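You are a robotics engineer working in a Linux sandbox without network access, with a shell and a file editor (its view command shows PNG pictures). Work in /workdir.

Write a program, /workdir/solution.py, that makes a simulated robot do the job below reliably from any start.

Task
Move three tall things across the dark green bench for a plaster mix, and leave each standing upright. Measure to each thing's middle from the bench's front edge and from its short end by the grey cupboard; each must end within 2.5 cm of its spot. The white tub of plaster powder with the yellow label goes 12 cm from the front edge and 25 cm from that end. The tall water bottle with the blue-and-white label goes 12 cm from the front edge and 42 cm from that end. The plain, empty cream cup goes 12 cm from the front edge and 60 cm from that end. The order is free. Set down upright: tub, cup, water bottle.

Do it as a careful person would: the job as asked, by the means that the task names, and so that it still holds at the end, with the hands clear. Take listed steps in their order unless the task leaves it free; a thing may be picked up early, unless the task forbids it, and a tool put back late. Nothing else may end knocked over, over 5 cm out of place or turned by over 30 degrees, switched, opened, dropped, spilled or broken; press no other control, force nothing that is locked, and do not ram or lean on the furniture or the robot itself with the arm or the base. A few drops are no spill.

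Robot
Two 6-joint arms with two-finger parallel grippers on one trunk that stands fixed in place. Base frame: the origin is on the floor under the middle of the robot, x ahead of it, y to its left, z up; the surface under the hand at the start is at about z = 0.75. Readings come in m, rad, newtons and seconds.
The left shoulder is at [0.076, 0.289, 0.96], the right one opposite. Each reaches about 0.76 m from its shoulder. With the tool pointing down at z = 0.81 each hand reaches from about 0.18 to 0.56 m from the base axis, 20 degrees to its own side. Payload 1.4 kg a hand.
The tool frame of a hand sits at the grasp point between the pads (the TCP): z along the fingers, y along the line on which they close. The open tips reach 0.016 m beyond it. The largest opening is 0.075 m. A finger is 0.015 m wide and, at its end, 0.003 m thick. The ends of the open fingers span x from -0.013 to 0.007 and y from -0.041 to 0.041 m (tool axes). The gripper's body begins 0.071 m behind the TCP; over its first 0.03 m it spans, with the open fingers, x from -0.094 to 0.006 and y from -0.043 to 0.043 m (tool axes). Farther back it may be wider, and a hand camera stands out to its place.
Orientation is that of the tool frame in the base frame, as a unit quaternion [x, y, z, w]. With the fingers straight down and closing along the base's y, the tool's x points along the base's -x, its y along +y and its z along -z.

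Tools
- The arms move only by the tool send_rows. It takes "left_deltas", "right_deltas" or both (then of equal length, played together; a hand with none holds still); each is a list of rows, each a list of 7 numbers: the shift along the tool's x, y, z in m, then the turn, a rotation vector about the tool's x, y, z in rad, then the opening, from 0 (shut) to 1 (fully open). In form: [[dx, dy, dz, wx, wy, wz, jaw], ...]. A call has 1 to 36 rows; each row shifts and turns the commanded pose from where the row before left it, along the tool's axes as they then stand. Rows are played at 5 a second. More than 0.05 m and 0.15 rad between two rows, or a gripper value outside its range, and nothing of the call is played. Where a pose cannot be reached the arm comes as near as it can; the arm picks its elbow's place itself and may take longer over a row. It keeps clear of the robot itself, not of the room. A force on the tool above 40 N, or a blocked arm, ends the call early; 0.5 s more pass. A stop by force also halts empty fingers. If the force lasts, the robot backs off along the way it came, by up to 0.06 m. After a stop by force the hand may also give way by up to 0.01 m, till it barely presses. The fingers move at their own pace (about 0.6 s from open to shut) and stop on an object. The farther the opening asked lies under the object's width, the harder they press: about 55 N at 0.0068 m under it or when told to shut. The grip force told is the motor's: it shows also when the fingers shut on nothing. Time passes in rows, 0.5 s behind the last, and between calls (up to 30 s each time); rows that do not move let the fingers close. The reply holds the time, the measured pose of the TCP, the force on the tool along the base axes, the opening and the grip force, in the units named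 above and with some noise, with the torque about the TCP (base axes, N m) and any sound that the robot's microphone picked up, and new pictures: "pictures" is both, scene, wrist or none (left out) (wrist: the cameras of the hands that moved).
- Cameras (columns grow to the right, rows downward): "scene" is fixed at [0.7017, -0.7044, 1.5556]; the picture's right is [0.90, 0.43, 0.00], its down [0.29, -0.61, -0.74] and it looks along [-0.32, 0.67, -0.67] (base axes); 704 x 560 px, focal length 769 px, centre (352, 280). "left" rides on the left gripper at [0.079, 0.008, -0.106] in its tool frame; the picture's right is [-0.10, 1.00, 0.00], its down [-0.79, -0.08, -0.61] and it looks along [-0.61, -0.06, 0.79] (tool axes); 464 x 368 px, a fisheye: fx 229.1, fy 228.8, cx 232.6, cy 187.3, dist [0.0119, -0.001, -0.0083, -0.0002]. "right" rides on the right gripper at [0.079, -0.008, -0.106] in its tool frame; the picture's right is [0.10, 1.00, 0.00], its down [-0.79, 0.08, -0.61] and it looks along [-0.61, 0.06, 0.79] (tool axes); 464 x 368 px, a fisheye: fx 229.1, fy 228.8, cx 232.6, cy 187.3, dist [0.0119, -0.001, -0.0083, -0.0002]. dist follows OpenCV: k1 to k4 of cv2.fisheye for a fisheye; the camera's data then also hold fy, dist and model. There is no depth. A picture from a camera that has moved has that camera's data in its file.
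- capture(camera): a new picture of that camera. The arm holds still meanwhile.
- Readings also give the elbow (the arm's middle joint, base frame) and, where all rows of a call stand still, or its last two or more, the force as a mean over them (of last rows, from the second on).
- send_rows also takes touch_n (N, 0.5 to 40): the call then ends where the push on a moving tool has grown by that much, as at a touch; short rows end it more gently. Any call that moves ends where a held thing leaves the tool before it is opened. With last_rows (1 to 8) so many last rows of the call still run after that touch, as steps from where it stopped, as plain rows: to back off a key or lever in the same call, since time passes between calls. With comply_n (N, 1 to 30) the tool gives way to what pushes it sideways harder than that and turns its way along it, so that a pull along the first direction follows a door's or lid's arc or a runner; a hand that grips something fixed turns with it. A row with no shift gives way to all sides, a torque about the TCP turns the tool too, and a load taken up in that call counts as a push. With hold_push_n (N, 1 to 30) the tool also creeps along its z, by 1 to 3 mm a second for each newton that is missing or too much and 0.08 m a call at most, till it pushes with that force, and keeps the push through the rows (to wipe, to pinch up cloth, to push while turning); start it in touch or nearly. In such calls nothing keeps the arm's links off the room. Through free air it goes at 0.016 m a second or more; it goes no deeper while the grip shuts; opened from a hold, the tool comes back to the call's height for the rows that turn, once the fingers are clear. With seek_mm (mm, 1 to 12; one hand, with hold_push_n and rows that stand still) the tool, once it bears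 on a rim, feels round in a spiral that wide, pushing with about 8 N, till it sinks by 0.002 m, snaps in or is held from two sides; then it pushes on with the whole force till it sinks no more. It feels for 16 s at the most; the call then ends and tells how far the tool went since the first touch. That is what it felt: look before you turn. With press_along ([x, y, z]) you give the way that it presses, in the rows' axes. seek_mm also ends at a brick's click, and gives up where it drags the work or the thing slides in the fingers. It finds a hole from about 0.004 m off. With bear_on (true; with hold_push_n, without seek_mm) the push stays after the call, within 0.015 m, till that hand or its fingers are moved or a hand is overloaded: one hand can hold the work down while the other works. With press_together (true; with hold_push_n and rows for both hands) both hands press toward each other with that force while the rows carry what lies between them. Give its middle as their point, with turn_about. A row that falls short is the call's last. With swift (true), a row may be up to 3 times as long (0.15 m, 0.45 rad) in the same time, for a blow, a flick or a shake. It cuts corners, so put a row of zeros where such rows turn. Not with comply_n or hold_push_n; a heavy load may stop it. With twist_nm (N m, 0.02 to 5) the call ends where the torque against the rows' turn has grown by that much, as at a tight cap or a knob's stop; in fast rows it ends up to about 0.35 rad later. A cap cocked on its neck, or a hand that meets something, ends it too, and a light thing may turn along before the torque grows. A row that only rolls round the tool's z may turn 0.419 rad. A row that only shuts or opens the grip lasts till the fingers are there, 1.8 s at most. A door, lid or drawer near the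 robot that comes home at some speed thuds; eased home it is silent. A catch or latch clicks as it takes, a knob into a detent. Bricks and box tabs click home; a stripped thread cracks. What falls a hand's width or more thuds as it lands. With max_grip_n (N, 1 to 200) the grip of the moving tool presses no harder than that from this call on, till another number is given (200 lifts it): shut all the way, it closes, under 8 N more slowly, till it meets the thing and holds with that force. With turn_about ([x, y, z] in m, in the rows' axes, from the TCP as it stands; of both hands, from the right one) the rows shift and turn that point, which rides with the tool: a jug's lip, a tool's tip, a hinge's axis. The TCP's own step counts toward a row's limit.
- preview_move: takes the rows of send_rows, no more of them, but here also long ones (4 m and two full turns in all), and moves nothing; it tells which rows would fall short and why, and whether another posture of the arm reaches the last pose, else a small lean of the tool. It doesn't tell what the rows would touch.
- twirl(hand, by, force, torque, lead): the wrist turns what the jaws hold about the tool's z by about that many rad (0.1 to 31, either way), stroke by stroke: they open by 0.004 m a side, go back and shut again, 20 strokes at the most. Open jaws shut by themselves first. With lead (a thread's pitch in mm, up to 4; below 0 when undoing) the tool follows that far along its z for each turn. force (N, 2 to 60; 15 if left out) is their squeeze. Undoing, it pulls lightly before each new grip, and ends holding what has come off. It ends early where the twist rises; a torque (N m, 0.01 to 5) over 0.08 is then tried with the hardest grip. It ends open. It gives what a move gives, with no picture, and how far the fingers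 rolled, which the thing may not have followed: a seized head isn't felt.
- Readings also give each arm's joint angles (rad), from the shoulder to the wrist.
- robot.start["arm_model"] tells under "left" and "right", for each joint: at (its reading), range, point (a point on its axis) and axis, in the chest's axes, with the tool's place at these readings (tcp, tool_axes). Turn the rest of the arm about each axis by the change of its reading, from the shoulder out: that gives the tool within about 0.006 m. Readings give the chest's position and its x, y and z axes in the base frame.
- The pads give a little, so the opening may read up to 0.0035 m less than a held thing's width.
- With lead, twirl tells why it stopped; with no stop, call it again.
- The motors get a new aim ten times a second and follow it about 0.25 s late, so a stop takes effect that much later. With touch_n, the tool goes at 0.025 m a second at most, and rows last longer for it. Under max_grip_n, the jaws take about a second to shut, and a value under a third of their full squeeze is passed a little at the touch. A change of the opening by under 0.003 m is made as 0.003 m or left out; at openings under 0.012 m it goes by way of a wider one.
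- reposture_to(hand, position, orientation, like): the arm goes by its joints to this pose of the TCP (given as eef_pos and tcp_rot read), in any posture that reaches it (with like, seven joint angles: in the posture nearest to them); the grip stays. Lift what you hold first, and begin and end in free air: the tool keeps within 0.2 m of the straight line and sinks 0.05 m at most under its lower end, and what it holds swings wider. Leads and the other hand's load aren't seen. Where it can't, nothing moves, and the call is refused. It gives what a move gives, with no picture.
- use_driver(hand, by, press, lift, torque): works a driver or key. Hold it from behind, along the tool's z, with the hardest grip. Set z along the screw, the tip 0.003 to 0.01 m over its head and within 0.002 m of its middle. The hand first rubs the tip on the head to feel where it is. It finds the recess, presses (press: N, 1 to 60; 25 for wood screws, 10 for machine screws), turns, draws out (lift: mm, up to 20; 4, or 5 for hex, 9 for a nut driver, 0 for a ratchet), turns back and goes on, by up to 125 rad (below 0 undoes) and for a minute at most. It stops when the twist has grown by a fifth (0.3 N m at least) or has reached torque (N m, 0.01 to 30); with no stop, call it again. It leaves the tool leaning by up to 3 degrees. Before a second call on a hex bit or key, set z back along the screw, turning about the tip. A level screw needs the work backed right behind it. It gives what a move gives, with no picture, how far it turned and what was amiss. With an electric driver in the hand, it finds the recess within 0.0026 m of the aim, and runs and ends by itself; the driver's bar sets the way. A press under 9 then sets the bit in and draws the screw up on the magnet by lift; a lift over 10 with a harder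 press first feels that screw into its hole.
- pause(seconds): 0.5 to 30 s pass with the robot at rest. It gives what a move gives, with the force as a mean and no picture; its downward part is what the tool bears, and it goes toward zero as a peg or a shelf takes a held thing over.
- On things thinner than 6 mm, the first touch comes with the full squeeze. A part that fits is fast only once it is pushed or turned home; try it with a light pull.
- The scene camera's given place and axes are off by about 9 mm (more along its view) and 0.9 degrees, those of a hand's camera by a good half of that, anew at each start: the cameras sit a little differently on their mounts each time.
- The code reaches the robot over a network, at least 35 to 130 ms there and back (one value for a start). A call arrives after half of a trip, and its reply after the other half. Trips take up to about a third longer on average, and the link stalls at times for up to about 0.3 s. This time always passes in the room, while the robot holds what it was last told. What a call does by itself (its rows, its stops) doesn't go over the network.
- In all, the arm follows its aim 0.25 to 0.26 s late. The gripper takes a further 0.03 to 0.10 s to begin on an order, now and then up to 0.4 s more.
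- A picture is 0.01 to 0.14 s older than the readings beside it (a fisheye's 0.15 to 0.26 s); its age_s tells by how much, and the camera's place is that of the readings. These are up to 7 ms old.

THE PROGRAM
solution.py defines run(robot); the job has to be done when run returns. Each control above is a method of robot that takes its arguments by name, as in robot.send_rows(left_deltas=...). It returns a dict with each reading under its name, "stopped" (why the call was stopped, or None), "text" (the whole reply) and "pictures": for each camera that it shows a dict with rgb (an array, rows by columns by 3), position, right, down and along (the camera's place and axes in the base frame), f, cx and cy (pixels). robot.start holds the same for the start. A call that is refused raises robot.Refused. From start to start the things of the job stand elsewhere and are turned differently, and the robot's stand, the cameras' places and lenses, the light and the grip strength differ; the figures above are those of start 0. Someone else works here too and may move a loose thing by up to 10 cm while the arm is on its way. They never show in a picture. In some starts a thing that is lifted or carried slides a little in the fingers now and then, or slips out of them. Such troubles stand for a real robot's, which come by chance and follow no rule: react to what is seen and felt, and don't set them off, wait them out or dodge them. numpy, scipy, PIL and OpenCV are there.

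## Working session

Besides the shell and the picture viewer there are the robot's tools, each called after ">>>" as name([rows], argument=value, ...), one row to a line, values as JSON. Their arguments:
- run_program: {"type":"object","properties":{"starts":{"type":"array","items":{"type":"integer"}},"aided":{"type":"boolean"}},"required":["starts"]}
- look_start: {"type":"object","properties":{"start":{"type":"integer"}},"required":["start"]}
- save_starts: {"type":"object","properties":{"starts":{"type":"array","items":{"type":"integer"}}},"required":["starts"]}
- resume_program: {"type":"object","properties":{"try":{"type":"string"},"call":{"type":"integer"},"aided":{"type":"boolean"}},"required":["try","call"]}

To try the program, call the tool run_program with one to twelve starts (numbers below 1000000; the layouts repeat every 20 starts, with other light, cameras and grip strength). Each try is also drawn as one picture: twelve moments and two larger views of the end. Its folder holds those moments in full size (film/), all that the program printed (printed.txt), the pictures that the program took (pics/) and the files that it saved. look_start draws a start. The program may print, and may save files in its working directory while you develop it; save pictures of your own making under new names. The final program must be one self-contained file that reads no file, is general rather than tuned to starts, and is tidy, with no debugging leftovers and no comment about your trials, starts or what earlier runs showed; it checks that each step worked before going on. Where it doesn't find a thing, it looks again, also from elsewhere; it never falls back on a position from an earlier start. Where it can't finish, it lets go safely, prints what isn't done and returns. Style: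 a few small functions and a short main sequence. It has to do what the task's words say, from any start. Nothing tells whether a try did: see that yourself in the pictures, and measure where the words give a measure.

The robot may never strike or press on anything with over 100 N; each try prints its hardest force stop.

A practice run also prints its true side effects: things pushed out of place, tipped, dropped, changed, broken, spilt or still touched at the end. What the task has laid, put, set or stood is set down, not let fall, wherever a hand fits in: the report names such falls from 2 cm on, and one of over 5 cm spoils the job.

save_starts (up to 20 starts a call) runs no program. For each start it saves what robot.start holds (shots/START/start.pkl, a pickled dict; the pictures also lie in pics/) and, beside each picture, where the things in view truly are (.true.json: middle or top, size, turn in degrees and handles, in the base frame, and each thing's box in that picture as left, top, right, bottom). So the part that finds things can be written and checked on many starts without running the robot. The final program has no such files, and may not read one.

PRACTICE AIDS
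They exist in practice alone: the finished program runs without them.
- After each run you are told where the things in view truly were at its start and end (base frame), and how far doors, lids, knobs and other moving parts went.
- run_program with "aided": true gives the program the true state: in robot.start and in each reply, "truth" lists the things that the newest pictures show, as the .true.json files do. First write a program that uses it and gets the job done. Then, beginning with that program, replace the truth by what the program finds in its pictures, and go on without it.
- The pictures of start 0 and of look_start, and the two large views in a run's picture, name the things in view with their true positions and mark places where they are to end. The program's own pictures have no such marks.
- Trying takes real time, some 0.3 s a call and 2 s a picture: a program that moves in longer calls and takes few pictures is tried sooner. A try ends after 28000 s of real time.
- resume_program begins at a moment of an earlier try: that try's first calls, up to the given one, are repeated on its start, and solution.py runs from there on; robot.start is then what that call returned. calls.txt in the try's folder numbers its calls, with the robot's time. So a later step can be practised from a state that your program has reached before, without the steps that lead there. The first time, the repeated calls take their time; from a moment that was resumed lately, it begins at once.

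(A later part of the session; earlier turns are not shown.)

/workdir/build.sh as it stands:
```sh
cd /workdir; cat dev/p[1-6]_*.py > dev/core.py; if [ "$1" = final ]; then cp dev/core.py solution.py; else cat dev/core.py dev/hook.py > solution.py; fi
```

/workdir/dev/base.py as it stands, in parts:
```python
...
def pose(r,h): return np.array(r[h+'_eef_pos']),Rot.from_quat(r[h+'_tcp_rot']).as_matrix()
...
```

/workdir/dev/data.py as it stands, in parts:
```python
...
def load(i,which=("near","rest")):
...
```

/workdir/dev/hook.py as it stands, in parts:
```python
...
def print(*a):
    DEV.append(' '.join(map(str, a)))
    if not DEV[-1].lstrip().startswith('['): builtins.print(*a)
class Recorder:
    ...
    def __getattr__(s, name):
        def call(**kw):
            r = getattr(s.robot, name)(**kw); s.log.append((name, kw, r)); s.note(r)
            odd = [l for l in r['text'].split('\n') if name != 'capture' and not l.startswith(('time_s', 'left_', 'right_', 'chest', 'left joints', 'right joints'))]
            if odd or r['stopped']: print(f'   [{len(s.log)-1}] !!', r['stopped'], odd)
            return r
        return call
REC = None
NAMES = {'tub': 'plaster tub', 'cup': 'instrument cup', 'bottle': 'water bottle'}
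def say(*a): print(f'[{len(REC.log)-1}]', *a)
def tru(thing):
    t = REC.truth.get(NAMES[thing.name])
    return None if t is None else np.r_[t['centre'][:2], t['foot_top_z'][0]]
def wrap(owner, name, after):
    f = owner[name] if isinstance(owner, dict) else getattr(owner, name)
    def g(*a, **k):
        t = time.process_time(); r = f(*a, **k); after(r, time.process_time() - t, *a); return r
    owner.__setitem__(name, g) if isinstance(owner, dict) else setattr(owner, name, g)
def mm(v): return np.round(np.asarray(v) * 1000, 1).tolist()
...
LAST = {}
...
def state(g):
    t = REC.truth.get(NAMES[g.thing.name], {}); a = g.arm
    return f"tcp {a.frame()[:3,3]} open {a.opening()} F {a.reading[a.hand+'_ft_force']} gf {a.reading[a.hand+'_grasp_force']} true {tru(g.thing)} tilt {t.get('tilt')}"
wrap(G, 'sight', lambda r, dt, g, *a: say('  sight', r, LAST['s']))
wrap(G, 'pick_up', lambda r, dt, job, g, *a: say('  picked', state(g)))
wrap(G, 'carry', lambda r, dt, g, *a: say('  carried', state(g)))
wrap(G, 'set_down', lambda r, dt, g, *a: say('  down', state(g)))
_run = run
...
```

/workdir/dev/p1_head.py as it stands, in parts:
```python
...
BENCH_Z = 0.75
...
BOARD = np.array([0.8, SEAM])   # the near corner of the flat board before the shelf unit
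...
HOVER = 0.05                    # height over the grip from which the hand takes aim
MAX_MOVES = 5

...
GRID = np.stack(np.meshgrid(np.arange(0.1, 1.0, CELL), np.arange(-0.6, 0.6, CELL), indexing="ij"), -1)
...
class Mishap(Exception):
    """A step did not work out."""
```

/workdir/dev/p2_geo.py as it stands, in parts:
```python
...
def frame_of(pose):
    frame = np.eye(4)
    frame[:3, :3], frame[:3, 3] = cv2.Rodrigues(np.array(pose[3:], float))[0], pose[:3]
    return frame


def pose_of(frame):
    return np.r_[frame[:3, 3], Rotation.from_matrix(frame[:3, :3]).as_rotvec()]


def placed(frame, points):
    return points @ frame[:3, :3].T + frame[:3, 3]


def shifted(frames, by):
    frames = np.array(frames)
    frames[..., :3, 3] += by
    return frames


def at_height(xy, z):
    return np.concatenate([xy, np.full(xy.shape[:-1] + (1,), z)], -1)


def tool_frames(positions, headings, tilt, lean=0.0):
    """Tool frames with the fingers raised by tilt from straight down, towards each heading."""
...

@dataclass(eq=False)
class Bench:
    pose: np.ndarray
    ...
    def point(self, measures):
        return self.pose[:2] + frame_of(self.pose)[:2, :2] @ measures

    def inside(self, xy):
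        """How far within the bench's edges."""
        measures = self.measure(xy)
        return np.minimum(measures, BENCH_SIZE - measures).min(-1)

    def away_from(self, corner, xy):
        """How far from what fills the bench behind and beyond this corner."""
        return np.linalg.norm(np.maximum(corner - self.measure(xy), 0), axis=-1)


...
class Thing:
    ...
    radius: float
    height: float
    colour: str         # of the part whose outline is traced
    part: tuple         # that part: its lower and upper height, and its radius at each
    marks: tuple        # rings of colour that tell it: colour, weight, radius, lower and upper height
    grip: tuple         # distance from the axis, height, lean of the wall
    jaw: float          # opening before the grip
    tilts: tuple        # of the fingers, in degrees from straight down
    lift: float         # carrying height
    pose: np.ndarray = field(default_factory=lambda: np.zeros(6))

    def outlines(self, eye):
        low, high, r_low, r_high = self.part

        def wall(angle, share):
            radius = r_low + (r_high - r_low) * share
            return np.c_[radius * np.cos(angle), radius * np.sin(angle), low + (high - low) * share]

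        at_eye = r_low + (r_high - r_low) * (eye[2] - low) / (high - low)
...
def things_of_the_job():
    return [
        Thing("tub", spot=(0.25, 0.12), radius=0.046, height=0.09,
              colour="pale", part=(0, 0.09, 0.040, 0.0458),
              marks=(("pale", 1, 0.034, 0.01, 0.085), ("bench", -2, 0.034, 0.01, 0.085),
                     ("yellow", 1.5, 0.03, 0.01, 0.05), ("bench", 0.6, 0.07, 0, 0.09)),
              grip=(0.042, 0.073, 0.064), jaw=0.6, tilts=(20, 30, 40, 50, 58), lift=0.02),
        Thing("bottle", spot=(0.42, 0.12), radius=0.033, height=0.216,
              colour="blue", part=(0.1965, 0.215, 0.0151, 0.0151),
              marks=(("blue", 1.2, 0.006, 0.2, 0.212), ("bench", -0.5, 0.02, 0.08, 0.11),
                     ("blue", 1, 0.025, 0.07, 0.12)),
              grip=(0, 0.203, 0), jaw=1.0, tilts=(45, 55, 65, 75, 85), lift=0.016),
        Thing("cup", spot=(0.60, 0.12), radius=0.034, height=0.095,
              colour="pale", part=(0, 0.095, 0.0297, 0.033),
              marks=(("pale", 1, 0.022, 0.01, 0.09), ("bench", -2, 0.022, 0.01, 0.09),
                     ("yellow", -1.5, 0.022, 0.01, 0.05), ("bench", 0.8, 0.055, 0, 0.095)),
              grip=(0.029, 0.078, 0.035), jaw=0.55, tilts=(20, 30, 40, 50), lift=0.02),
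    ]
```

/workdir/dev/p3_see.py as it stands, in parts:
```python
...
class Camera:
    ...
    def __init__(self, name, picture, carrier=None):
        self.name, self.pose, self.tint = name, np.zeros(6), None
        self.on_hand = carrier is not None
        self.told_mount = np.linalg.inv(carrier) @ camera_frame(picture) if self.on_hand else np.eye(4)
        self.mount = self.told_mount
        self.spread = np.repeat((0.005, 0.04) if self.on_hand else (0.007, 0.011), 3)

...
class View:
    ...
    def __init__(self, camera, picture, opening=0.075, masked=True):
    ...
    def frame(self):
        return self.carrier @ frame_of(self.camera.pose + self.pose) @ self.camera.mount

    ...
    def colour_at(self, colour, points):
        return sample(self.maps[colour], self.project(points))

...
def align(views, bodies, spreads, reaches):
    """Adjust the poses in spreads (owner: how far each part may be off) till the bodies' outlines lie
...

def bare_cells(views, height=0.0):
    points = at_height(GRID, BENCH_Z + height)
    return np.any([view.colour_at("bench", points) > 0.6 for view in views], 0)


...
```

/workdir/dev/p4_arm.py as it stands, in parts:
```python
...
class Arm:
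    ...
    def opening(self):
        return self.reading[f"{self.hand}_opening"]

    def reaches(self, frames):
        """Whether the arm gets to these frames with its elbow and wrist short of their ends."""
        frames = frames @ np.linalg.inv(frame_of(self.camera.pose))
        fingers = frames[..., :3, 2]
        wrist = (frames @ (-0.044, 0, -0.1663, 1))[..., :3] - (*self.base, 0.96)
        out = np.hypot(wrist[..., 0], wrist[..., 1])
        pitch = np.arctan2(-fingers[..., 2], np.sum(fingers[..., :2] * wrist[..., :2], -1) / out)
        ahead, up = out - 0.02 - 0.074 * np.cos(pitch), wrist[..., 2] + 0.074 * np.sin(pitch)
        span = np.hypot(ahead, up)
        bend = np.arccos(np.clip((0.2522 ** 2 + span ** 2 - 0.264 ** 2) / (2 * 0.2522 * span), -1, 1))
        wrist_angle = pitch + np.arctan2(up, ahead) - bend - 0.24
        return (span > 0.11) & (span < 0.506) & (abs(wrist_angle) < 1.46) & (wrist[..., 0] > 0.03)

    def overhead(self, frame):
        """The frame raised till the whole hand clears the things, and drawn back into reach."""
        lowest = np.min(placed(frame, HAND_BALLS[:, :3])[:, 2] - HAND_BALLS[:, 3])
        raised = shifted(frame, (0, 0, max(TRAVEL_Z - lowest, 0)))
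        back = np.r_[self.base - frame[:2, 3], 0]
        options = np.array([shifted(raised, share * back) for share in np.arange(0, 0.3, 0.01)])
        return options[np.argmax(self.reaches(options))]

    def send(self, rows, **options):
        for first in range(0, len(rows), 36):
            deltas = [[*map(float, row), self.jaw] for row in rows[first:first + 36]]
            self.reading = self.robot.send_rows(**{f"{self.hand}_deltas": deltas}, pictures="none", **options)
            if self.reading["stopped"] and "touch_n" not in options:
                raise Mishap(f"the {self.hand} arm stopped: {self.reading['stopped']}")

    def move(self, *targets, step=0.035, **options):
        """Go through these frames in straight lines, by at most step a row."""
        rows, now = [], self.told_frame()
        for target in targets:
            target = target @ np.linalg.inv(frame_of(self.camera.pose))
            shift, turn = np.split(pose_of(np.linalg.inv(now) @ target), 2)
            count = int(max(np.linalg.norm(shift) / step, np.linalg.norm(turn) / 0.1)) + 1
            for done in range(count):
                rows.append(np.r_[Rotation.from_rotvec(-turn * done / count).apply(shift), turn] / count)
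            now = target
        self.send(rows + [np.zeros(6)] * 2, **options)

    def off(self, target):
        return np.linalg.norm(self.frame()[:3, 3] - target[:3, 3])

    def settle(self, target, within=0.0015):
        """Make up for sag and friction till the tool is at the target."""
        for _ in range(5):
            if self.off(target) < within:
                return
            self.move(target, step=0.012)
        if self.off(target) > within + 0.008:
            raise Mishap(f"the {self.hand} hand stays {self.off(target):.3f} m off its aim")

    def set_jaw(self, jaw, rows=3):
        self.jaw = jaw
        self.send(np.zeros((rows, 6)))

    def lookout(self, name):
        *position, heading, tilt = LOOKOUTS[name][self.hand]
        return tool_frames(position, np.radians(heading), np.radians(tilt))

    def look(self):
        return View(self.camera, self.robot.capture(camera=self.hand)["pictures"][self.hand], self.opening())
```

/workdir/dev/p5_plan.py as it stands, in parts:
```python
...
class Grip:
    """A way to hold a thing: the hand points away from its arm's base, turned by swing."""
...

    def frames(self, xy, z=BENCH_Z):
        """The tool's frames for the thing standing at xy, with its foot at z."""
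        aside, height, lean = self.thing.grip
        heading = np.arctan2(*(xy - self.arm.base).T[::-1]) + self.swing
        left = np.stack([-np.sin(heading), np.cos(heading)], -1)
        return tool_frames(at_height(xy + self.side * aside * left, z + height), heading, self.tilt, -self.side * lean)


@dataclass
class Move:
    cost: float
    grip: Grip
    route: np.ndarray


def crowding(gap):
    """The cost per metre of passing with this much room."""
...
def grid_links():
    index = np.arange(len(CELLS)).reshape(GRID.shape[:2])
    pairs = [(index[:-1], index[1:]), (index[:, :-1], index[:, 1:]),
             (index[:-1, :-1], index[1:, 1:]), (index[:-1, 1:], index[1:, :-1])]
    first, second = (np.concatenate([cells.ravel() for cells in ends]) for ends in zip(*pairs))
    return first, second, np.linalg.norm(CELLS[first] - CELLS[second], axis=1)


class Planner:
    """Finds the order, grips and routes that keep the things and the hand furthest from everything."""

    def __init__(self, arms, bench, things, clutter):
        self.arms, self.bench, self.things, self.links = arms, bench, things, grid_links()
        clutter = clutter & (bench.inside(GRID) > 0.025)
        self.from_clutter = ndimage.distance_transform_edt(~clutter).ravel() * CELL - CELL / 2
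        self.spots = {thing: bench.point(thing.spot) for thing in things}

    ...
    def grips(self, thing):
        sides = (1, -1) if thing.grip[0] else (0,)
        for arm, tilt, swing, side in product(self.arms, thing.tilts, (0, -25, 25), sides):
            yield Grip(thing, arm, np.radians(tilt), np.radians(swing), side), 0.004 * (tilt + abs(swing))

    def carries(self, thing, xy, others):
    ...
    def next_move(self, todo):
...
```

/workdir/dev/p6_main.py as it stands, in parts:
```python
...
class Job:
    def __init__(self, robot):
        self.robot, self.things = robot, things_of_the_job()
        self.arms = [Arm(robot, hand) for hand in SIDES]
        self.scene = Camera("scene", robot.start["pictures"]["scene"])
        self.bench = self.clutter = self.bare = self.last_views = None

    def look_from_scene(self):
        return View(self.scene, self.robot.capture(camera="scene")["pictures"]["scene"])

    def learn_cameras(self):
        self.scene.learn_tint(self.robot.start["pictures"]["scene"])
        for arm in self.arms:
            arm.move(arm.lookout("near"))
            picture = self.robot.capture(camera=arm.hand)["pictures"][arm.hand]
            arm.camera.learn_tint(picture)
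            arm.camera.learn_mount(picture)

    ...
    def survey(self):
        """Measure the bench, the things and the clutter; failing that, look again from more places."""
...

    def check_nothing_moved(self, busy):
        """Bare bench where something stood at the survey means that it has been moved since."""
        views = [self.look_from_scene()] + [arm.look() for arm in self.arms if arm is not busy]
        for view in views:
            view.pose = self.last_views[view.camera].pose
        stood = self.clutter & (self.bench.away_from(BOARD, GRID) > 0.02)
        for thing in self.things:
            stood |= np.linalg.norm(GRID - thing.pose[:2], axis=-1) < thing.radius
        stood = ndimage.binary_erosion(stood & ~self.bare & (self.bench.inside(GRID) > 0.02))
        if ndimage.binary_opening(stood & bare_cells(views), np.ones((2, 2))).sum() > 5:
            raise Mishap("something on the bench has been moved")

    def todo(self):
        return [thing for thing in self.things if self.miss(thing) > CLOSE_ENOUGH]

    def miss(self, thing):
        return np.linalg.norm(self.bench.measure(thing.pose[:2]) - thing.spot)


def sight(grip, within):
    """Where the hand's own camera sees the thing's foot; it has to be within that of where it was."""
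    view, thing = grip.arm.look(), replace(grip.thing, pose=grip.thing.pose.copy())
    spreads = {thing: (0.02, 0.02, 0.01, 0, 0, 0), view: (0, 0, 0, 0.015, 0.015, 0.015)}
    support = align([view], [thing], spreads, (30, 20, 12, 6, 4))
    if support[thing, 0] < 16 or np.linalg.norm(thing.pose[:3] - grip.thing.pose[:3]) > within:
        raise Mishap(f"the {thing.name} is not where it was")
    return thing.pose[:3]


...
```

View /workdir/v/a.png

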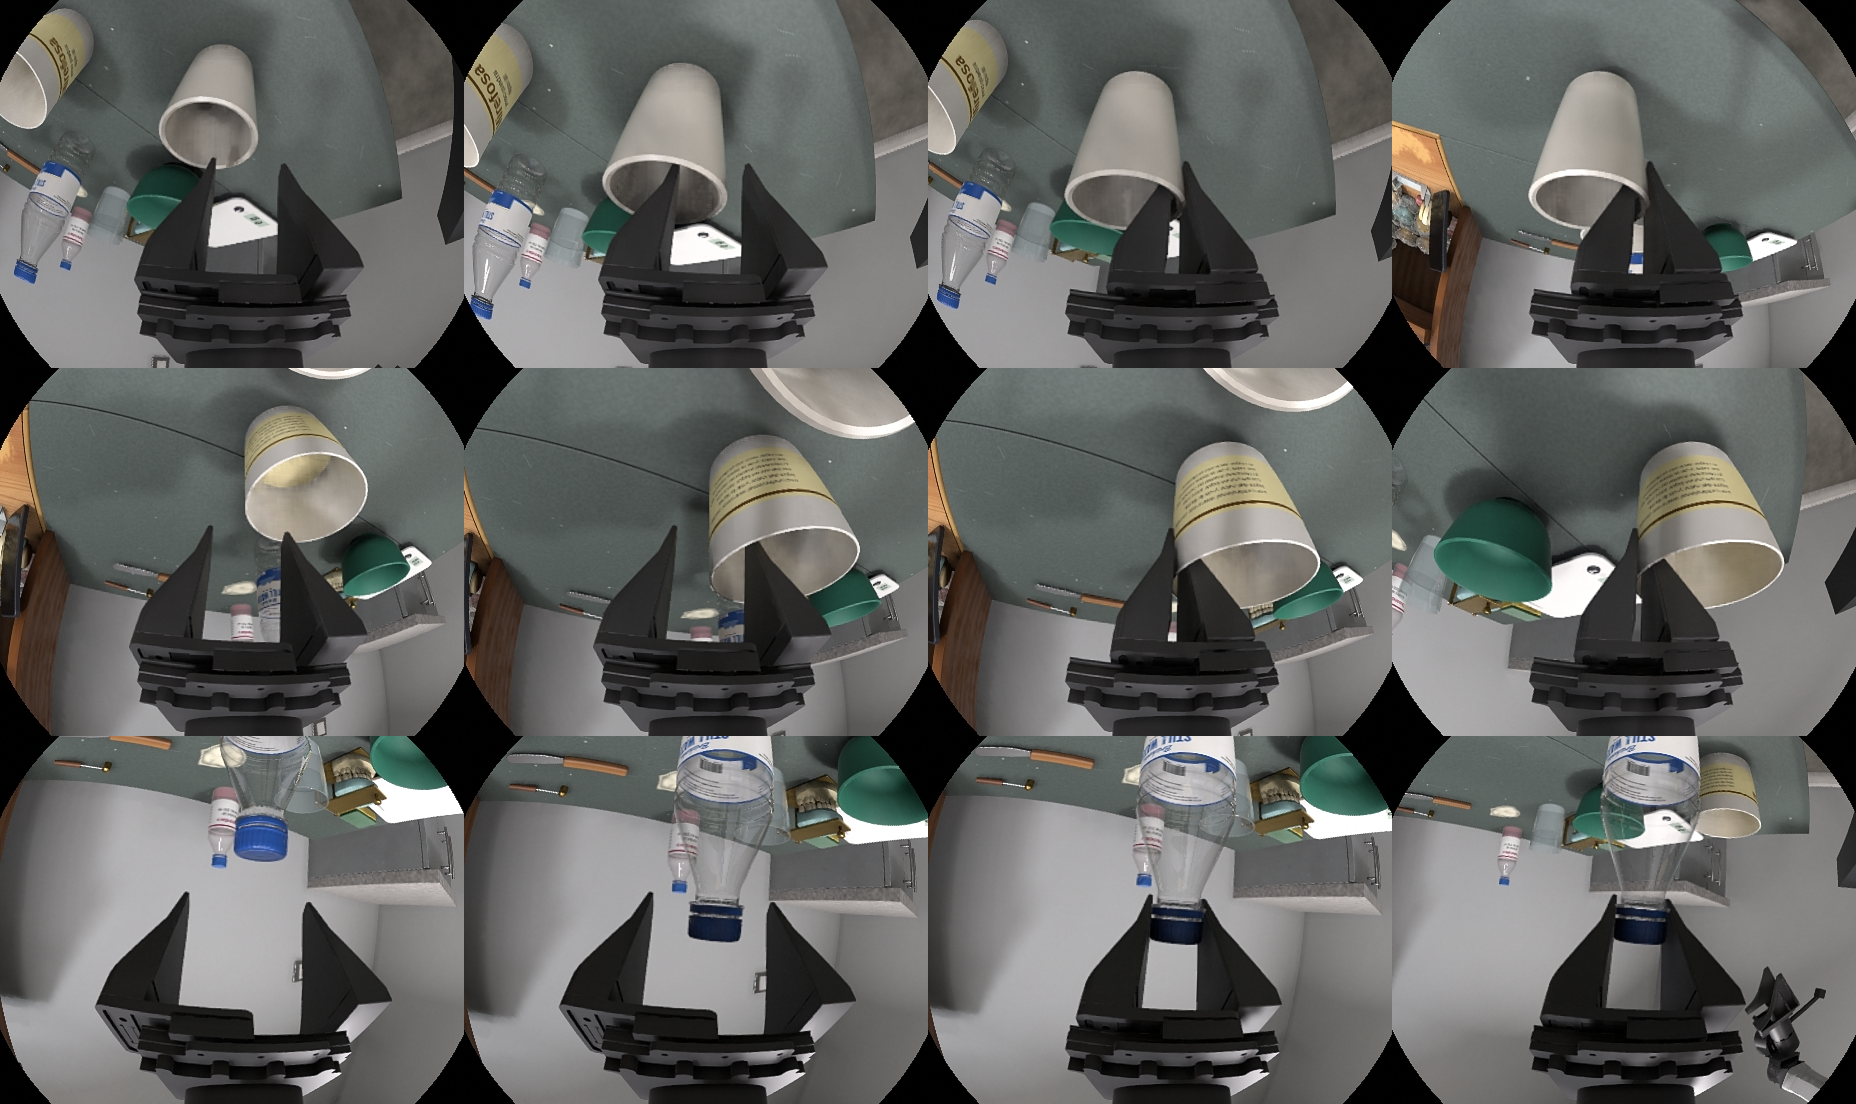

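```bash
cd /workdir; python3 - <<'E'
s=open('dev/p6_main.py').read()
a=s.index('    def check_nothing_moved'); b=s.index('    def todo')
s=s[:a]+'''    def check_nothing_moved(self, busy, held=None):
        """Bare bench where something stood at the survey means that it has been moved since."""
        views = [self.look_from_scene()] + [arm.look() for arm in self.arms if arm is not busy]
        for view in views:
            view.pose = self.last_views[view.camera].pose
        stood = self.clutter & (self.bench.away_from(BOARD, GRID) > 0.02) & (self.bench.inside(GRID) > 0.02)
        for thing in self.things:
            footprint = np.linalg.norm(GRID - thing.pose[:2], axis=-1) < thing.radius
            stood = stood & ~footprint if thing is held else stood | footprint
        uncovered = ndimage.binary_erosion(stood & ~self.bare) & bare_cells(views, colour="top") & ~self.reported
        if ndimage.binary_opening(uncovered, np.ones((2, 2))).sum() > 5:
            self.reported |= ndimage.binary_dilation(uncovered, iterations=3)
            raise Mishap("something on the bench seems to have been moved")

'''+s[b:]
s=s.replace('''        self.bench = self.clutter = self.bare = self.last_views = None
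''','''        self.bench = self.clutter = self.bare = self.last_views = None
        self.reported, self.failed = np.zeros(GRID.shape[:2], bool), []
''')
s=s.replace('''            arm.move(arm.lookout("near"))
            picture = self.robot.capture(camera=arm.hand)["pictures"][arm.hand]
''','''            arm.move(shifted(arm.frame(), (0, 0, 0.03)), arm.lookout("near"))
            picture = self.robot.capture(camera=arm.hand)["pictures"][arm.hand]
''')
a=s.index('def sight(')
s=s[:a]+'''def sight(grip, foot, held=False):
    """Where the hand's own camera sees the thing's foot, which should be near the given one."""
    view, thing = grip.arm.look(), replace(grip.thing, pose=np.r_[foot, 0, 0, 0])
    lean = thing.play if held else 0.015
    support = align([view], [thing], {thing: (0.02, 0.02, 0.01, lean, lean, 0)}, (30, 20, 12, 6, 4))
    if support[thing, 0] < 16 or np.linalg.norm(thing.pose[:3] - foot) > 0.035:
        raise Mishap(f"the {thing.name} is not where it was")
    middle = np.array([0, 0, 0 if held else thing.grip[1]])
    return placed(frame_of(thing.pose), middle) - middle


def pick_up(job, grip):
    """Home in on the thing and grip it. Returns where its foot is, as this arm reckons."""
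    arm, foot = grip.arm, grip.thing.pose[:3]
    hover = grip.frames(foot[:2], foot[2] + HOVER)
    arm.jaw = grip.thing.jaw
    arm.move(arm.overhead(hover))
    job.check_nothing_moved(arm)
    arm.move(hover, step=0.025)
    for height, within in ((0.04, 0.003), (0, 0.003), (0, 0.002)):
        foot = sight(grip, foot)
        arm.settle(grip.frames(foot[:2], foot[2] + height), within)
    arm.set_jaw(0, rows=5)
    if not arm.holds():
        raise Mishap(f"the fingers closed beside the {grip.thing.name}")
    return foot


def carry(job, grip, route, level):
    """Carry the thing just above the bench, leg by leg, making up for how it sits in the fingers."""
    arm, level = grip.arm, level + grip.thing.lift
    arm.settle(shifted(arm.frame(), (0, 0, grip.thing.lift)), 0.004)
    for leg in [*np.array_split(route[1:], len(route) // 8 + 1), route[-1:]]:
        job.check_nothing_moved(arm, held=grip.thing)
        planned = grip.foot(arm.frame())
        slid = sight(grip, planned, held=True) - planned
        if slid[2] < -0.01 or not arm.holds():
            raise Mishap(f"the {grip.thing.name} has slipped")
        frames = grip.frames(leg - slid[:2], level - slid[2])
        arm.move(*frames, step=0.016)
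        arm.settle(frames[-1], 0.004)


def let_go(arm, jaw):
    """Lower what the hand holds till the bench bears it, and open the fingers."""
    if not arm.holds():
        return
    for _ in range(5):
        before = arm.frame()
        arm.send(np.zeros((6, 6)), hold_push_n=3, press_along=(-before[2, :3]).tolist())
        if arm.off(before) < 0.003:
            break
    arm.set_jaw(jaw, rows=4)


def withdraw(arm):
    now = arm.frame()
    above = shifted(now, (0, 0, min(HOVER, arm.overhead(now)[2, 3] - now[2, 3])))
    arm.move(above, step=0.015)
    arm.move(arm.overhead(above))
    arm.jaw = 1.0
    arm.move(arm.lookout("rest"))


def perform(job, move):
    grip = move.grip
    try:
        foot = pick_up(job, grip)
        carry(job, grip, move.route, foot[2])
    except Mishap as mishap:
        print(f"Starting over: {mishap}.")
        job.failed.append(grip)
    let_go(grip.arm, grip.thing.jaw)
    withdraw(grip.arm)


def run(robot):
    job = Job(robot)
    try:
        job.learn_cameras()
        job.survey()
        for _ in range(MAX_MOVES):
            if not job.todo():
                break
            perform(job, Planner(job).next_move(job.todo()))
            job.survey()
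    except Mishap as mishap:
        print(f"Not done: {mishap}.")
        return
    for thing in job.things:
        print(f"The {thing.name} stands {100 * job.miss(thing):.1f} cm from its spot.")
'''
open('dev/p6_main.py','w').write(s)

s=open('dev/p3_see.py').read()
s=s.replace('''def bare_cells(views, height=0.0):
    points = at_height(GRID, BENCH_Z + height)
    return np.any([view.colour_at("bench", points) > 0.6 for view in views], 0)''','''def bare_cells(views, height=0.0, colour="bench"):
    points = at_height(GRID, BENCH_Z + height)
    return np.any([view.colour_at(colour, points) > 0.6 for view in views], 0)''')
open('dev/p3_see.py','w').write(s)

s=open('dev/p2_geo.py').read()
s=s.replace('''    lift: float         # carrying height
''','''    lift: float         # carrying height
    play: float         # how far it may lean in the fingers
''').replace("tilts=(20, 30, 40, 50, 58), lift=0.02)","tilts=(20, 30, 40, 50, 58), lift=0.02, play=0.1)").replace("lift=0.016)","lift=0.02, play=0.01)").replace("tilts=(20, 30, 40, 50), lift=0.02)","tilts=(20, 30, 40, 50), lift=0.02, play=0.1)")
open('dev/p2_geo.py','w').write(s)

s=open('dev/p4_arm.py').read()
s=s.replace('''    def reaches(self''','''    def holds(self):
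        return self.jaw == 0 and self.opening() > 0.0015

    def reaches(self''')
s=s.replace('''            self.reading = self.robot.send_rows(**{f"{self.hand}_deltas": deltas}, pictures="none", **options)
            if self.reading["stopped"] and "touch_n" not in options:
''','''            try:
                self.reading = self.robot.send_rows(**{f"{self.hand}_deltas": deltas}, pictures="none", **options)
            except self.robot.Refused as refusal:
                raise Mishap(f"the {self.hand} arm refused to move: {refusal}") from refusal
            if self.reading["stopped"]:
''')
s=s.replace("def move(self, *targets, step=0.035, **options):","def move(self, *targets, step=0.035):")
s=s.replace('''        self.send(rows + [np.zeros(6)] * 2, **options)
''','''        self.send(rows + [np.zeros(6)] * 2)
        if self.off(targets[-1]) > 0.035:
            raise Mishap(f"the {self.hand} hand did not get where it was sent")
''')
s=s.replace("def settle(self, target, within=0.0015):","def settle(self, target, within):")
open('dev/p4_arm.py','w').write(s)

s=open('dev/p5_plan.py').read()
a=s.index('    def frames(self'); b=s.index('@dataclass\nclass Move')
s=s[:a]+'''    def frames(self, xy, z=BENCH_Z):
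        """The tool's frames for the thing standing at xy, with its foot at z."""
        aside, height, lean = self.thing.grip
        ahead = 0.026 * (self.tilt - 0.52) * abs(self.side)  # puts the pads' middle on the rim
        heading = np.arctan2(*(xy - self.arm.base).T[::-1]) + self.swing
        offset = (ahead + 1j * self.side * aside) * np.exp(1j * heading)
        positions = at_height(xy + np.stack([offset.real, offset.imag], -1), z + height)
        return tool_frames(positions, heading, self.tilt, -self.side * lean)

    def foot(self, frame):
        """Where the thing's foot is, if the tool at this frame holds it as planned."""
        xy = frame[:2, 3]
        return placed(frame @ np.linalg.inv(self.frames(xy)), at_height(xy, BENCH_Z))


'''+s[b:]
s=s.replace('''    def __init__(self, arms, bench, things, clutter):
        self.arms, self.bench, self.things, self.links = arms, bench, things, grid_links()
        clutter = clutter & (bench.inside(GRID) > 0.025)
''','''    def __init__(self, job):
        self.arms, self.bench, self.things, self.failed = job.arms, job.bench, job.things, job.failed
        self.links, clutter = grid_links(), job.clutter & (job.bench.inside(GRID) > 0.025)
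''').replace("self.spots = {thing: bench.point(thing.spot) for thing in things}","self.spots = {thing: job.bench.point(thing.spot) for thing in job.things}")
s=s.replace('''            yield Grip(thing, arm, np.radians(tilt), np.radians(swing), side), 0.004 * (tilt + abs(swing))
''','''            grip = Grip(thing, arm, np.radians(tilt), np.radians(swing), side)
            yield grip, 0.004 * (tilt + abs(swing)) + 0.1 * self.failed.count(grip) ** 3
''')
open('dev/p5_plan.py','w').write(s)

s=open('dev/p1_head.py').read()
s=s.replace("MAX_MOVES = 5","MAX_MOVES = 8")
open('dev/p1_head.py','w').write(s)

s=open('dev/hook.py').read()
s=s.replace("wrap(G, 'carry', lambda r, dt, g, *a:","wrap(G, 'carry', lambda r, dt, job, g, *a:")
s=s.replace("wrap(G, 'set_down', lambda r, dt, g, *a: say('  down', state(g)))","""wrap(Planner, 'next_move', lambda m, dt, *a: LAST.update(g=m.grip))
wrap(Arm, 'set_jaw', lambda r, dt, arm, jaw, *a: jaw and say('  opened', state(LAST['g'])))""")
s=s.replace("wrap(G, 'sight', lambda r, dt, g, *a: say('  sight', r, LAST['s']))","wrap(G, 'sight', lambda r, dt, g, foot, *a: say('  sight', r, 'd', mm(r - foot), LAST['s'], 'true', tru(g.thing), REC.truth.get(NAMES[g.thing.name], {}).get('tilt'), 'open', g.arm.opening()))")
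s=s.replace("""            odd = [l for l in r['text'].split('\\n') if name != 'capture' and not l.startswith(('time_s', 'left_', 'right_', 'chest', 'left joints', 'right joints'))]
""","""            odd = [l for l in r['text'].split('\\n') if name != 'capture' and l != r['stopped'] and not l.startswith(('time_s', 'left_', 'right_', 'chest', 'left joints', 'right joints'))]
""")
open('dev/hook.py','w').write(s)
E
sh build.sh; cat > t15.py <<'E'
import sys,time; sys.path.insert(0,'dev')
from data import *
import pickle,os
for i in map(int,sys.argv[1:]):
    job,views,T=load(i,('near','far','rest'))
    job.gather_views=lambda l:views
    job.survey(); t0=time.time(); out=[]
    for k in range(7):
        if not job.todo(): break
        try: m=Planner(job).next_move(job.todo())
        except Mishap as e: out.append(str(e)); break
        g=m.grip; ok=[]
        for xy in (m.route[0],m.route[-1]):
            o=g.arm.overhead(g.frames(xy,BENCH_Z+HOVER)); r=g.arm.lookout('rest'); d=pose_of(np.linalg.inv(o)@r)
            ok.append(g.arm.reaches(np.array([o@frame_of(d*s) for s in np.linspace(0,1,12)])).all())
        out.append(f"{g.thing.name} {g.arm.hand[0]} t{np.degrees(g.tilt):.0f} s{np.degrees(g.swing):.0f} {g.side:+d} c{m.cost:.1f}"+('' if all(ok) else ' PATH!')+('' if np.allclose(m.route[-1],job.bench.point(g.thing.spot)) else f' ->{m.route[-1].round(2)}'))
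        g.thing.pose[:2]=m.route[-1]
    print(i,round(time.time()-t0),' | '.join(out),flush=True)
E
export OMP_NUM_THREADS=1; (python3 t15.py 0 1 2 3 4 5 6 7 8 9 > /tmp/a.txt &  python3 t15.py 10 11 12 13 14 15 16 17 18 19 > /tmp/b.txt; wait); cat /tmp/a.txt /tmp/b.txt
```

```text
0 22 cup r t20 s0 -1 c0.3 | tub r t30 s25 +1 c0.8 | bottle l t65 s0 +0 c0.6
1 30 cup r t20 s0 +1 c0.3 | tub r t20 s0 +1 c0.4 | bottle r t55 s0 +0 c0.5
2 10 cup r t30 s0 +1 c0.3 | tub r t40 s0 +1 c0.5 | bottle r t85 s0 +0 c0.7
3 21 cup r t20 s0 +1 c0.3 | tub r t30 s0 -1 c0.6 | bottle l t65 s0 +0 c0.6
4 30 tub r t20 s0 +1 c0.5 | cup r t20 s0 -1 c0.2 | bottle l t45 s0 +0 c0.4
5 30 tub r t20 s25 +1 c1.4 | cup r t20 s0 -1 c0.2 | bottle r t55 s0 +0 c0.5
6 18 cup r t20 s0 +1 c0.3 | tub r t30 s0 +1 c0.4 | bottle r t85 s0 +0 c0.9
7 13 cup r t20 s0 +1 c0.3 | tub r t20 s0 -1 c0.5 | bottle r t65 s0 +0 c0.7
8 28 cup r t20 s0 -1 c0.3 | tub r t30 s25 +1 c2.0 | bottle r t45 s0 +0 c0.4
9 22 cup r t20 s0 +1 c0.3 | tub r t20 s-25 -1 c0.6 | bottle r t65 s0 +0 c0.6
10 13 cup r t20 s0 -1 c0.3 | tub r t40 s0 +1 c0.8 | bottle r t65 s0 +0 c0.6
11 13 cup r t20 s0 +1 c0.3 | tub r t50 s0 +1 c0.7 | bottle r t75 s0 +0 c0.6
12 21 cup l t20 s0 +1 c0.3 | tub r t20 s0 +1 c0.4 ->[ 0.49 -0.02] | tub l t20 s0 +1 c0.4 | bottle r t55 s0 +0 c0.6
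13 15 cup r t20 s0 -1 c0.2 | tub r t40 s0 +1 c0.6 | bottle r t75 s0 +0 c0.7
14 89 cup r t20 s0 -1 c0.2 ->[ 0.36 -0.06] | cup l t20 s0 +1 c0.1 | tub r t20 s0 +1 c0.4 ->[ 0.48 -0.05] | tub l t20 s0 +1 c0.4 | bottle r t75 s0 +0 c19.5
15 16 cup r t20 s0 +1 c0.4 | tub r t20 s0 -1 c0.5 | bottle r t65 s0 +0 c0.6
16 14 cup r t20 s0 +1 c0.3 | tub r t20 s0 +1 c0.4 | bottle r t75 s0 +0 c0.8
17 19 tub r t20 s0 +1 c0.5 | cup r t20 s0 -1 c0.3 | bottle r t65 s0 +0 c0.6
18 17 cup r t20 s0 -1 c0.2 | tub r t20 s0 +1 c0.7 | bottle r t55 s0 +0 c0.6
19 18 cup r t20 s0 -1 c0.2 | tub r t20 s25 +1 c0.8 | bottle r t65 s0 +0 c0.6
```

>>> run_program(starts=[0,2,3,5,8,11], aided=true)

```text
start 0: the program ran to its end; ended at 428 s after 302 calls; force stops 0; side effects: none; picture: runs/008_start0/film.png
truly, at the start (base frame, m): plaster tub middle [0.532, -0.231, 0.795], turned -90.0 degrees; workbench top [0.595, -0.29, 0.75], turned -90.0 degrees; instrument cup middle [0.314, 0.052, 0.798], turned 36.0 degrees; water bottle middle [0.675, -0.009, 0.856], turned 168.0 degrees; green mixing bowl middle [0.53, 0.16, 0.788], turned -90.0 degrees; kitchen scale tare button middle [0.494, 0.275, 0.769], slid to -0.0 (shut 0.0, open 0.002); lid middle [0.675, -0.009, 0.96], turned 168.0 degrees; top bench drawer unit drawer middle [0.499, 0.15, 0.636], slid to 0.0 (shut 0.0, open 0.495); articulator upper arm middle [0.651, 0.21, 0.804], turned to -0.0 degrees (shut 0.0, open 115.0); kitchen scale middle [0.58, 0.33, 0.759], turned -90.0 degrees; brass hinge articulator middle [0.665, 0.21, 0.785], turned -90.0 degrees; water beaker middle [0.69, 0.13, 0.798], turned -90.0 degrees; yellow note middle [0.692, -0.532, 1.027], turned -90.0 degrees
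truly, at the end (base frame, m): plaster tub middle [0.347, 0.202, 0.795], turned -31.0 degrees; workbench top [0.595, -0.29, 0.75], turned -90.0 degrees; instrument cup middle [0.352, -0.147, 0.798], turned -19.0 degrees; water bottle middle [0.712, -0.001, 0.856], turned 163.0 degrees; kitchen scale tare button middle [0.494, 0.275, 0.769], slid to -0.0 (shut 0.0, open 0.002); kitchen scale middle [0.58, 0.33, 0.759], turned -90.0 degrees; green mixing bowl middle [0.53, 0.16, 0.788], turned -90.0 degrees
truly, parts that move: kitchen scale tare button slides from 0 (shut) to 2 (open) mm: -0 at the start, -0 to -0 on the way, -0 at the end; top bench drawer unit drawer slides from 0 (shut) to 495 (open) mm: 0 at the start, 0 to 0 on the way, 0 at the end; articulator upper arm turns from 0 (shut) to 115 (open) degrees: -0 at the start, -0 to -0 on the way, -0 at the end; second bench drawer unit drawer slides from 0 (shut) to 495 (open) mm: 0 at the start, 0 to 0 on the way, 0 at the end
Starting over: the cup has slipped.
Starting over: the bottle is not where it was.
Starting over: the bottle is not where it was.
Starting over: the bottle is not where it was.
Starting over: the bottle is not where it was.
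Starting over: the bottle is not where it was.
The tub stands 0.4 cm from its spot.
The bottle stands 36.7 cm from its spot.
The cup stands 0.4 cm from its spot.

start 2: the program ran to its end; ended at 1 s after 1 calls; force stops 0; side effects: none; picture: runs/008_start2/film.png
truly, at the start (base frame, m): plaster tub middle [0.622, -0.078, 0.795], turned -3.0 degrees; workbench top [0.645, -0.29, 0.75], turned -90.0 degrees; instrument cup middle [0.51, 0.028, 0.798], turned -86.0 degrees; water bottle middle [0.743, -0.039, 0.856], turned 26.0 degrees
truly, at the end (base frame, m): plaster tub middle [0.622, -0.078, 0.795], turned -3.0 degrees; workbench top [0.645, -0.29, 0.75], turned -90.0 degrees; instrument cup middle [0.51, 0.028, 0.798], turned -86.0 degrees; water bottle middle [0.743, -0.039, 0.856], turned 26.0 degrees
Not done: the left hand did not get where it was sent.

start 3: the program ran to its end; ended at 265 s after 198 calls; force stops 0; side effects: none; picture: runs/008_start3/film.png
truly, at the start (base frame, m): plaster tub middle [0.564, -0.181, 0.795], turned -116.0 degrees; workbench top [0.595, -0.29, 0.75], turned -90.0 degrees; instrument cup middle [0.471, -0.004, 0.798], turned 137.0 degrees; water bottle middle [0.663, -0.024, 0.856], turned 9.0 degrees; green mixing bowl middle [0.632, 0.16, 0.788], turned -90.0 degrees; kitchen scale tare button middle [0.596, 0.275, 0.769], slid to -0.0 (shut 0.0, open 0.002); lid middle [0.663, -0.024, 0.96], turned 9.0 degrees; top bench drawer unit drawer middle [0.499, 0.15, 0.636], slid to 0.0 (shut 0.0, open 0.495); yellow note middle [0.692, -0.532, 1.027], turned -90.0 degrees
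truly, at the end (base frame, m): plaster tub middle [0.354, 0.204, 0.795], turned -72.0 degrees; workbench top [0.595, -0.29, 0.75], turned -90.0 degrees; instrument cup middle [0.354, -0.149, 0.798], turned 130.0 degrees; water bottle middle [0.347, 0.044, 0.856], turned -5.0 degrees; lid middle [0.347, 0.044, 0.96], turned -5.0 degrees; kitchen scale tare button middle [0.596, 0.275, 0.769], slid to -0.0 (shut 0.0, open 0.002)
truly, parts that move: kitchen scale tare button slides from 0 (shut) to 2 (open) mm: -0 at the start, -0 to -0 on the way, -0 at the end; top bench drawer unit drawer slides from 0 (shut) to 495 (open) mm: 0 at the start, 0 to 0 on the way, 0 at the end; articulator upper arm turns from 0 (shut) to 115 (open) degrees: -0 at the start, -0 to -0 on the way, -0 at the end; second bench drawer unit drawer slides from 0 (shut) to 495 (open) mm: 0 at the start, 0 to 0 on the way, 0 at the end
Starting over: the cup is not where it was.
The tub stands 0.7 cm from its spot.
The bottle stands 1.6 cm from its spot.
The cup stands 0.5 cm from its spot.

start 5: the program ran to its end; ended at 379 s after 295 calls; force stops 0; side effects: none; picture: runs/008_start5/film.png
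truly, at the start (base frame, m): plaster tub middle [0.355, -0.259, 0.795], turned 172.0 degrees; workbench top [0.595, -0.39, 0.75], turned -90.0 degrees; instrument cup middle [0.355, -0.125, 0.798], turned -78.0 degrees; water bottle middle [0.644, -0.097, 0.856], turned -56.0 degrees; green mixing bowl middle [0.497, 0.06, 0.788], turned -90.0 degrees; kitchen scale tare button middle [0.461, 0.175, 0.769], slid to -0.0 (shut 0.0, open 0.002); lid middle [0.644, -0.097, 0.96], turned -56.0 degrees; articulator upper arm middle [0.618, 0.11, 0.804], turned to -0.0 degrees (shut 0.0, open 115.0); top bench drawer unit drawer middle [0.499, 0.05, 0.636], slid to 0.0 (shut 0.0, open 0.495); kitchen scale middle [0.547, 0.23, 0.759], turned -90.0 degrees; brass hinge articulator middle [0.632, 0.11, 0.785], turned -90.0 degrees; water beaker middle [0.657, 0.03, 0.798], turned -90.0 degrees
truly, at the end (base frame, m): plaster tub middle [0.353, 0.107, 0.795], turned -141.0 degrees; workbench top [0.595, -0.39, 0.75], turned -90.0 degrees; instrument cup middle [0.353, -0.248, 0.798], turned -97.0 degrees; water bottle middle [0.345, -0.087, 0.856], turned -57.0 degrees; lid middle [0.345, -0.087, 0.96], turned -57.0 degrees; kitchen scale tare button middle [0.461, 0.175, 0.769], slid to -0.0 (shut 0.0, open 0.002); kitchen scale middle [0.547, 0.23, 0.759], turned -90.0 degrees
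truly, parts that move: kitchen scale tare button slides from 0 (shut) to 2 (open) mm: -0 at the start, -0 to -0 on the way, -0 at the end; articulator upper arm turns from 0 (shut) to 115 (open) degrees: -0 at the start, -0 to -0 on the way, -0 at the end; top bench drawer unit drawer slides from 0 (shut) to 495 (open) mm: 0 at the start, 0 to 0 on the way, 0 at the end; second bench drawer unit drawer slides from 0 (shut) to 495 (open) mm: 0 at the start, 0 to 0 on the way, 0 at the end
Starting over: something on the bench seems to have been moved.
Starting over: the bottle is not where it was.
The tub stands 0.9 cm from its spot.
The bottle stands 1.6 cm from its spot.
The cup stands 0.5 cm from its spot.

start 8: the program ran to its end; ended at 227 s after 164 calls; force stops 0; side effects: none; picture: runs/008_start8/film.png
truly, at the start (base frame, m): plaster tub middle [0.44, -0.365, 0.795], turned -34.0 degrees; workbench top [0.545, -0.39, 0.75], turned -90.0 degrees; instrument cup middle [0.293, -0.128, 0.798], turned 144.0 degrees; water bottle middle [0.478, -0.137, 0.856], turned -78.0 degrees; lid middle [0.478, -0.137, 0.96], turned -78.0 degrees; green mixing bowl middle [0.474, 0.06, 0.788], turned -90.0 degrees; kitchen scale tare button middle [0.438, 0.175, 0.769], slid to -0.0 (shut 0.0, open 0.002); black phone middle [0.663, -0.48, 0.829], turned -46.0 degrees; articulator upper arm middle [0.595, 0.11, 0.804], turned to -0.0 degrees (shut 0.0, open 115.0); kitchen scale middle [0.524, 0.23, 0.759], turned -90.0 degrees; brass hinge articulator middle [0.609, 0.11, 0.785], turned -90.0 degrees; water beaker middle [0.634, 0.03, 0.798], turned -90.0 degrees; yellow note middle [0.642, -0.632, 1.027], turned -90.0 degrees; white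 plastic dish middle [0.655, -0.614, 1.067], turned -90.0 degrees
truly, at the end (base frame, m): plaster tub middle [0.307, 0.109, 0.795], turned 38.0 degrees; workbench top [0.545, -0.39, 0.75], turned -90.0 degrees; instrument cup middle [0.305, -0.243, 0.798], turned 115.0 degrees; water bottle middle [0.308, -0.063, 0.856], turned -55.0 degrees; lid middle [0.308, -0.063, 0.96], turned -55.0 degrees; kitchen scale tare button middle [0.438, 0.175, 0.769], slid to -0.0 (shut 0.0, open 0.002); kitchen scale middle [0.524, 0.23, 0.759], turned -90.0 degrees
truly, parts that move: kitchen scale tare button slides from 0 (shut) to 2 (open) mm: -0 at the start, -0 to -0 on the way, -0 at the end; articulator upper arm turns from 0 (shut) to 115 (open) degrees: -0 at the start, -0 to -0 on the way, -0 at the end; second bench drawer unit drawer slides from 0 (shut) to 495 (open) mm: 0 at the start, 0 to 0 on the way, 0 at the end
The tub stands 1.1 cm from its spot.
The bottle stands 1.0 cm from its spot.
The cup stands 0.7 cm from its spot.

start 11: the program ran to its end; ended at 361 s after 260 calls; force stops 0; side effects: none; picture: runs/008_start11/film.png
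truly, at the start (base frame, m): plaster tub middle [0.712, -0.216, 0.795], turned -127.0 degrees; workbench top [0.645, -0.34, 0.75], turned -90.0 degrees; instrument cup middle [0.496, -0.014, 0.798], turned -23.0 degrees; water bottle middle [0.716, -0.009, 0.856], turned -27.0 degrees; green mixing bowl middle [0.63, 0.158, 0.788], turned -90.0 degrees; kitchen scale tare button middle [0.594, 0.273, 0.769], slid to -0.0 (shut 0.0, open 0.002); top bench drawer unit drawer middle [0.549, 0.1, 0.636], slid to 0.0 (shut 0.0, open 0.495); lid middle [0.716, -0.009, 0.96], turned -27.0 degrees
truly, at the end (base frame, m): plaster tub middle [0.405, 0.152, 0.795], turned -74.0 degrees; workbench top [0.645, -0.34, 0.75], turned -90.0 degrees; instrument cup middle [0.404, -0.202, 0.798], turned -40.0 degrees; water bottle middle [0.751, 0.005, 0.856], turned -28.0 degrees
truly, parts that move: kitchen scale tare button slides from 0 (shut) to 2 (open) mm: -0 at the start, -0 to -0 on the way, -0 at the end; top bench drawer unit drawer slides from 0 (shut) to 495 (open) mm: 0 at the start, 0 to 0 on the way, 0 at the end; articulator upper arm turns from 0 (shut) to 115 (open) degrees: -0 at the start, -0 to -0 on the way, -0 at the end; second bench drawer unit drawer slides from 0 (shut) to 495 (open) mm: 0 at the start, 0 to 0 on the way, 0 at the end
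Starting over: the bottle is not where it was.
Starting over: the bottle is not where it was.
Not done: there is no clear way to move anything.
```

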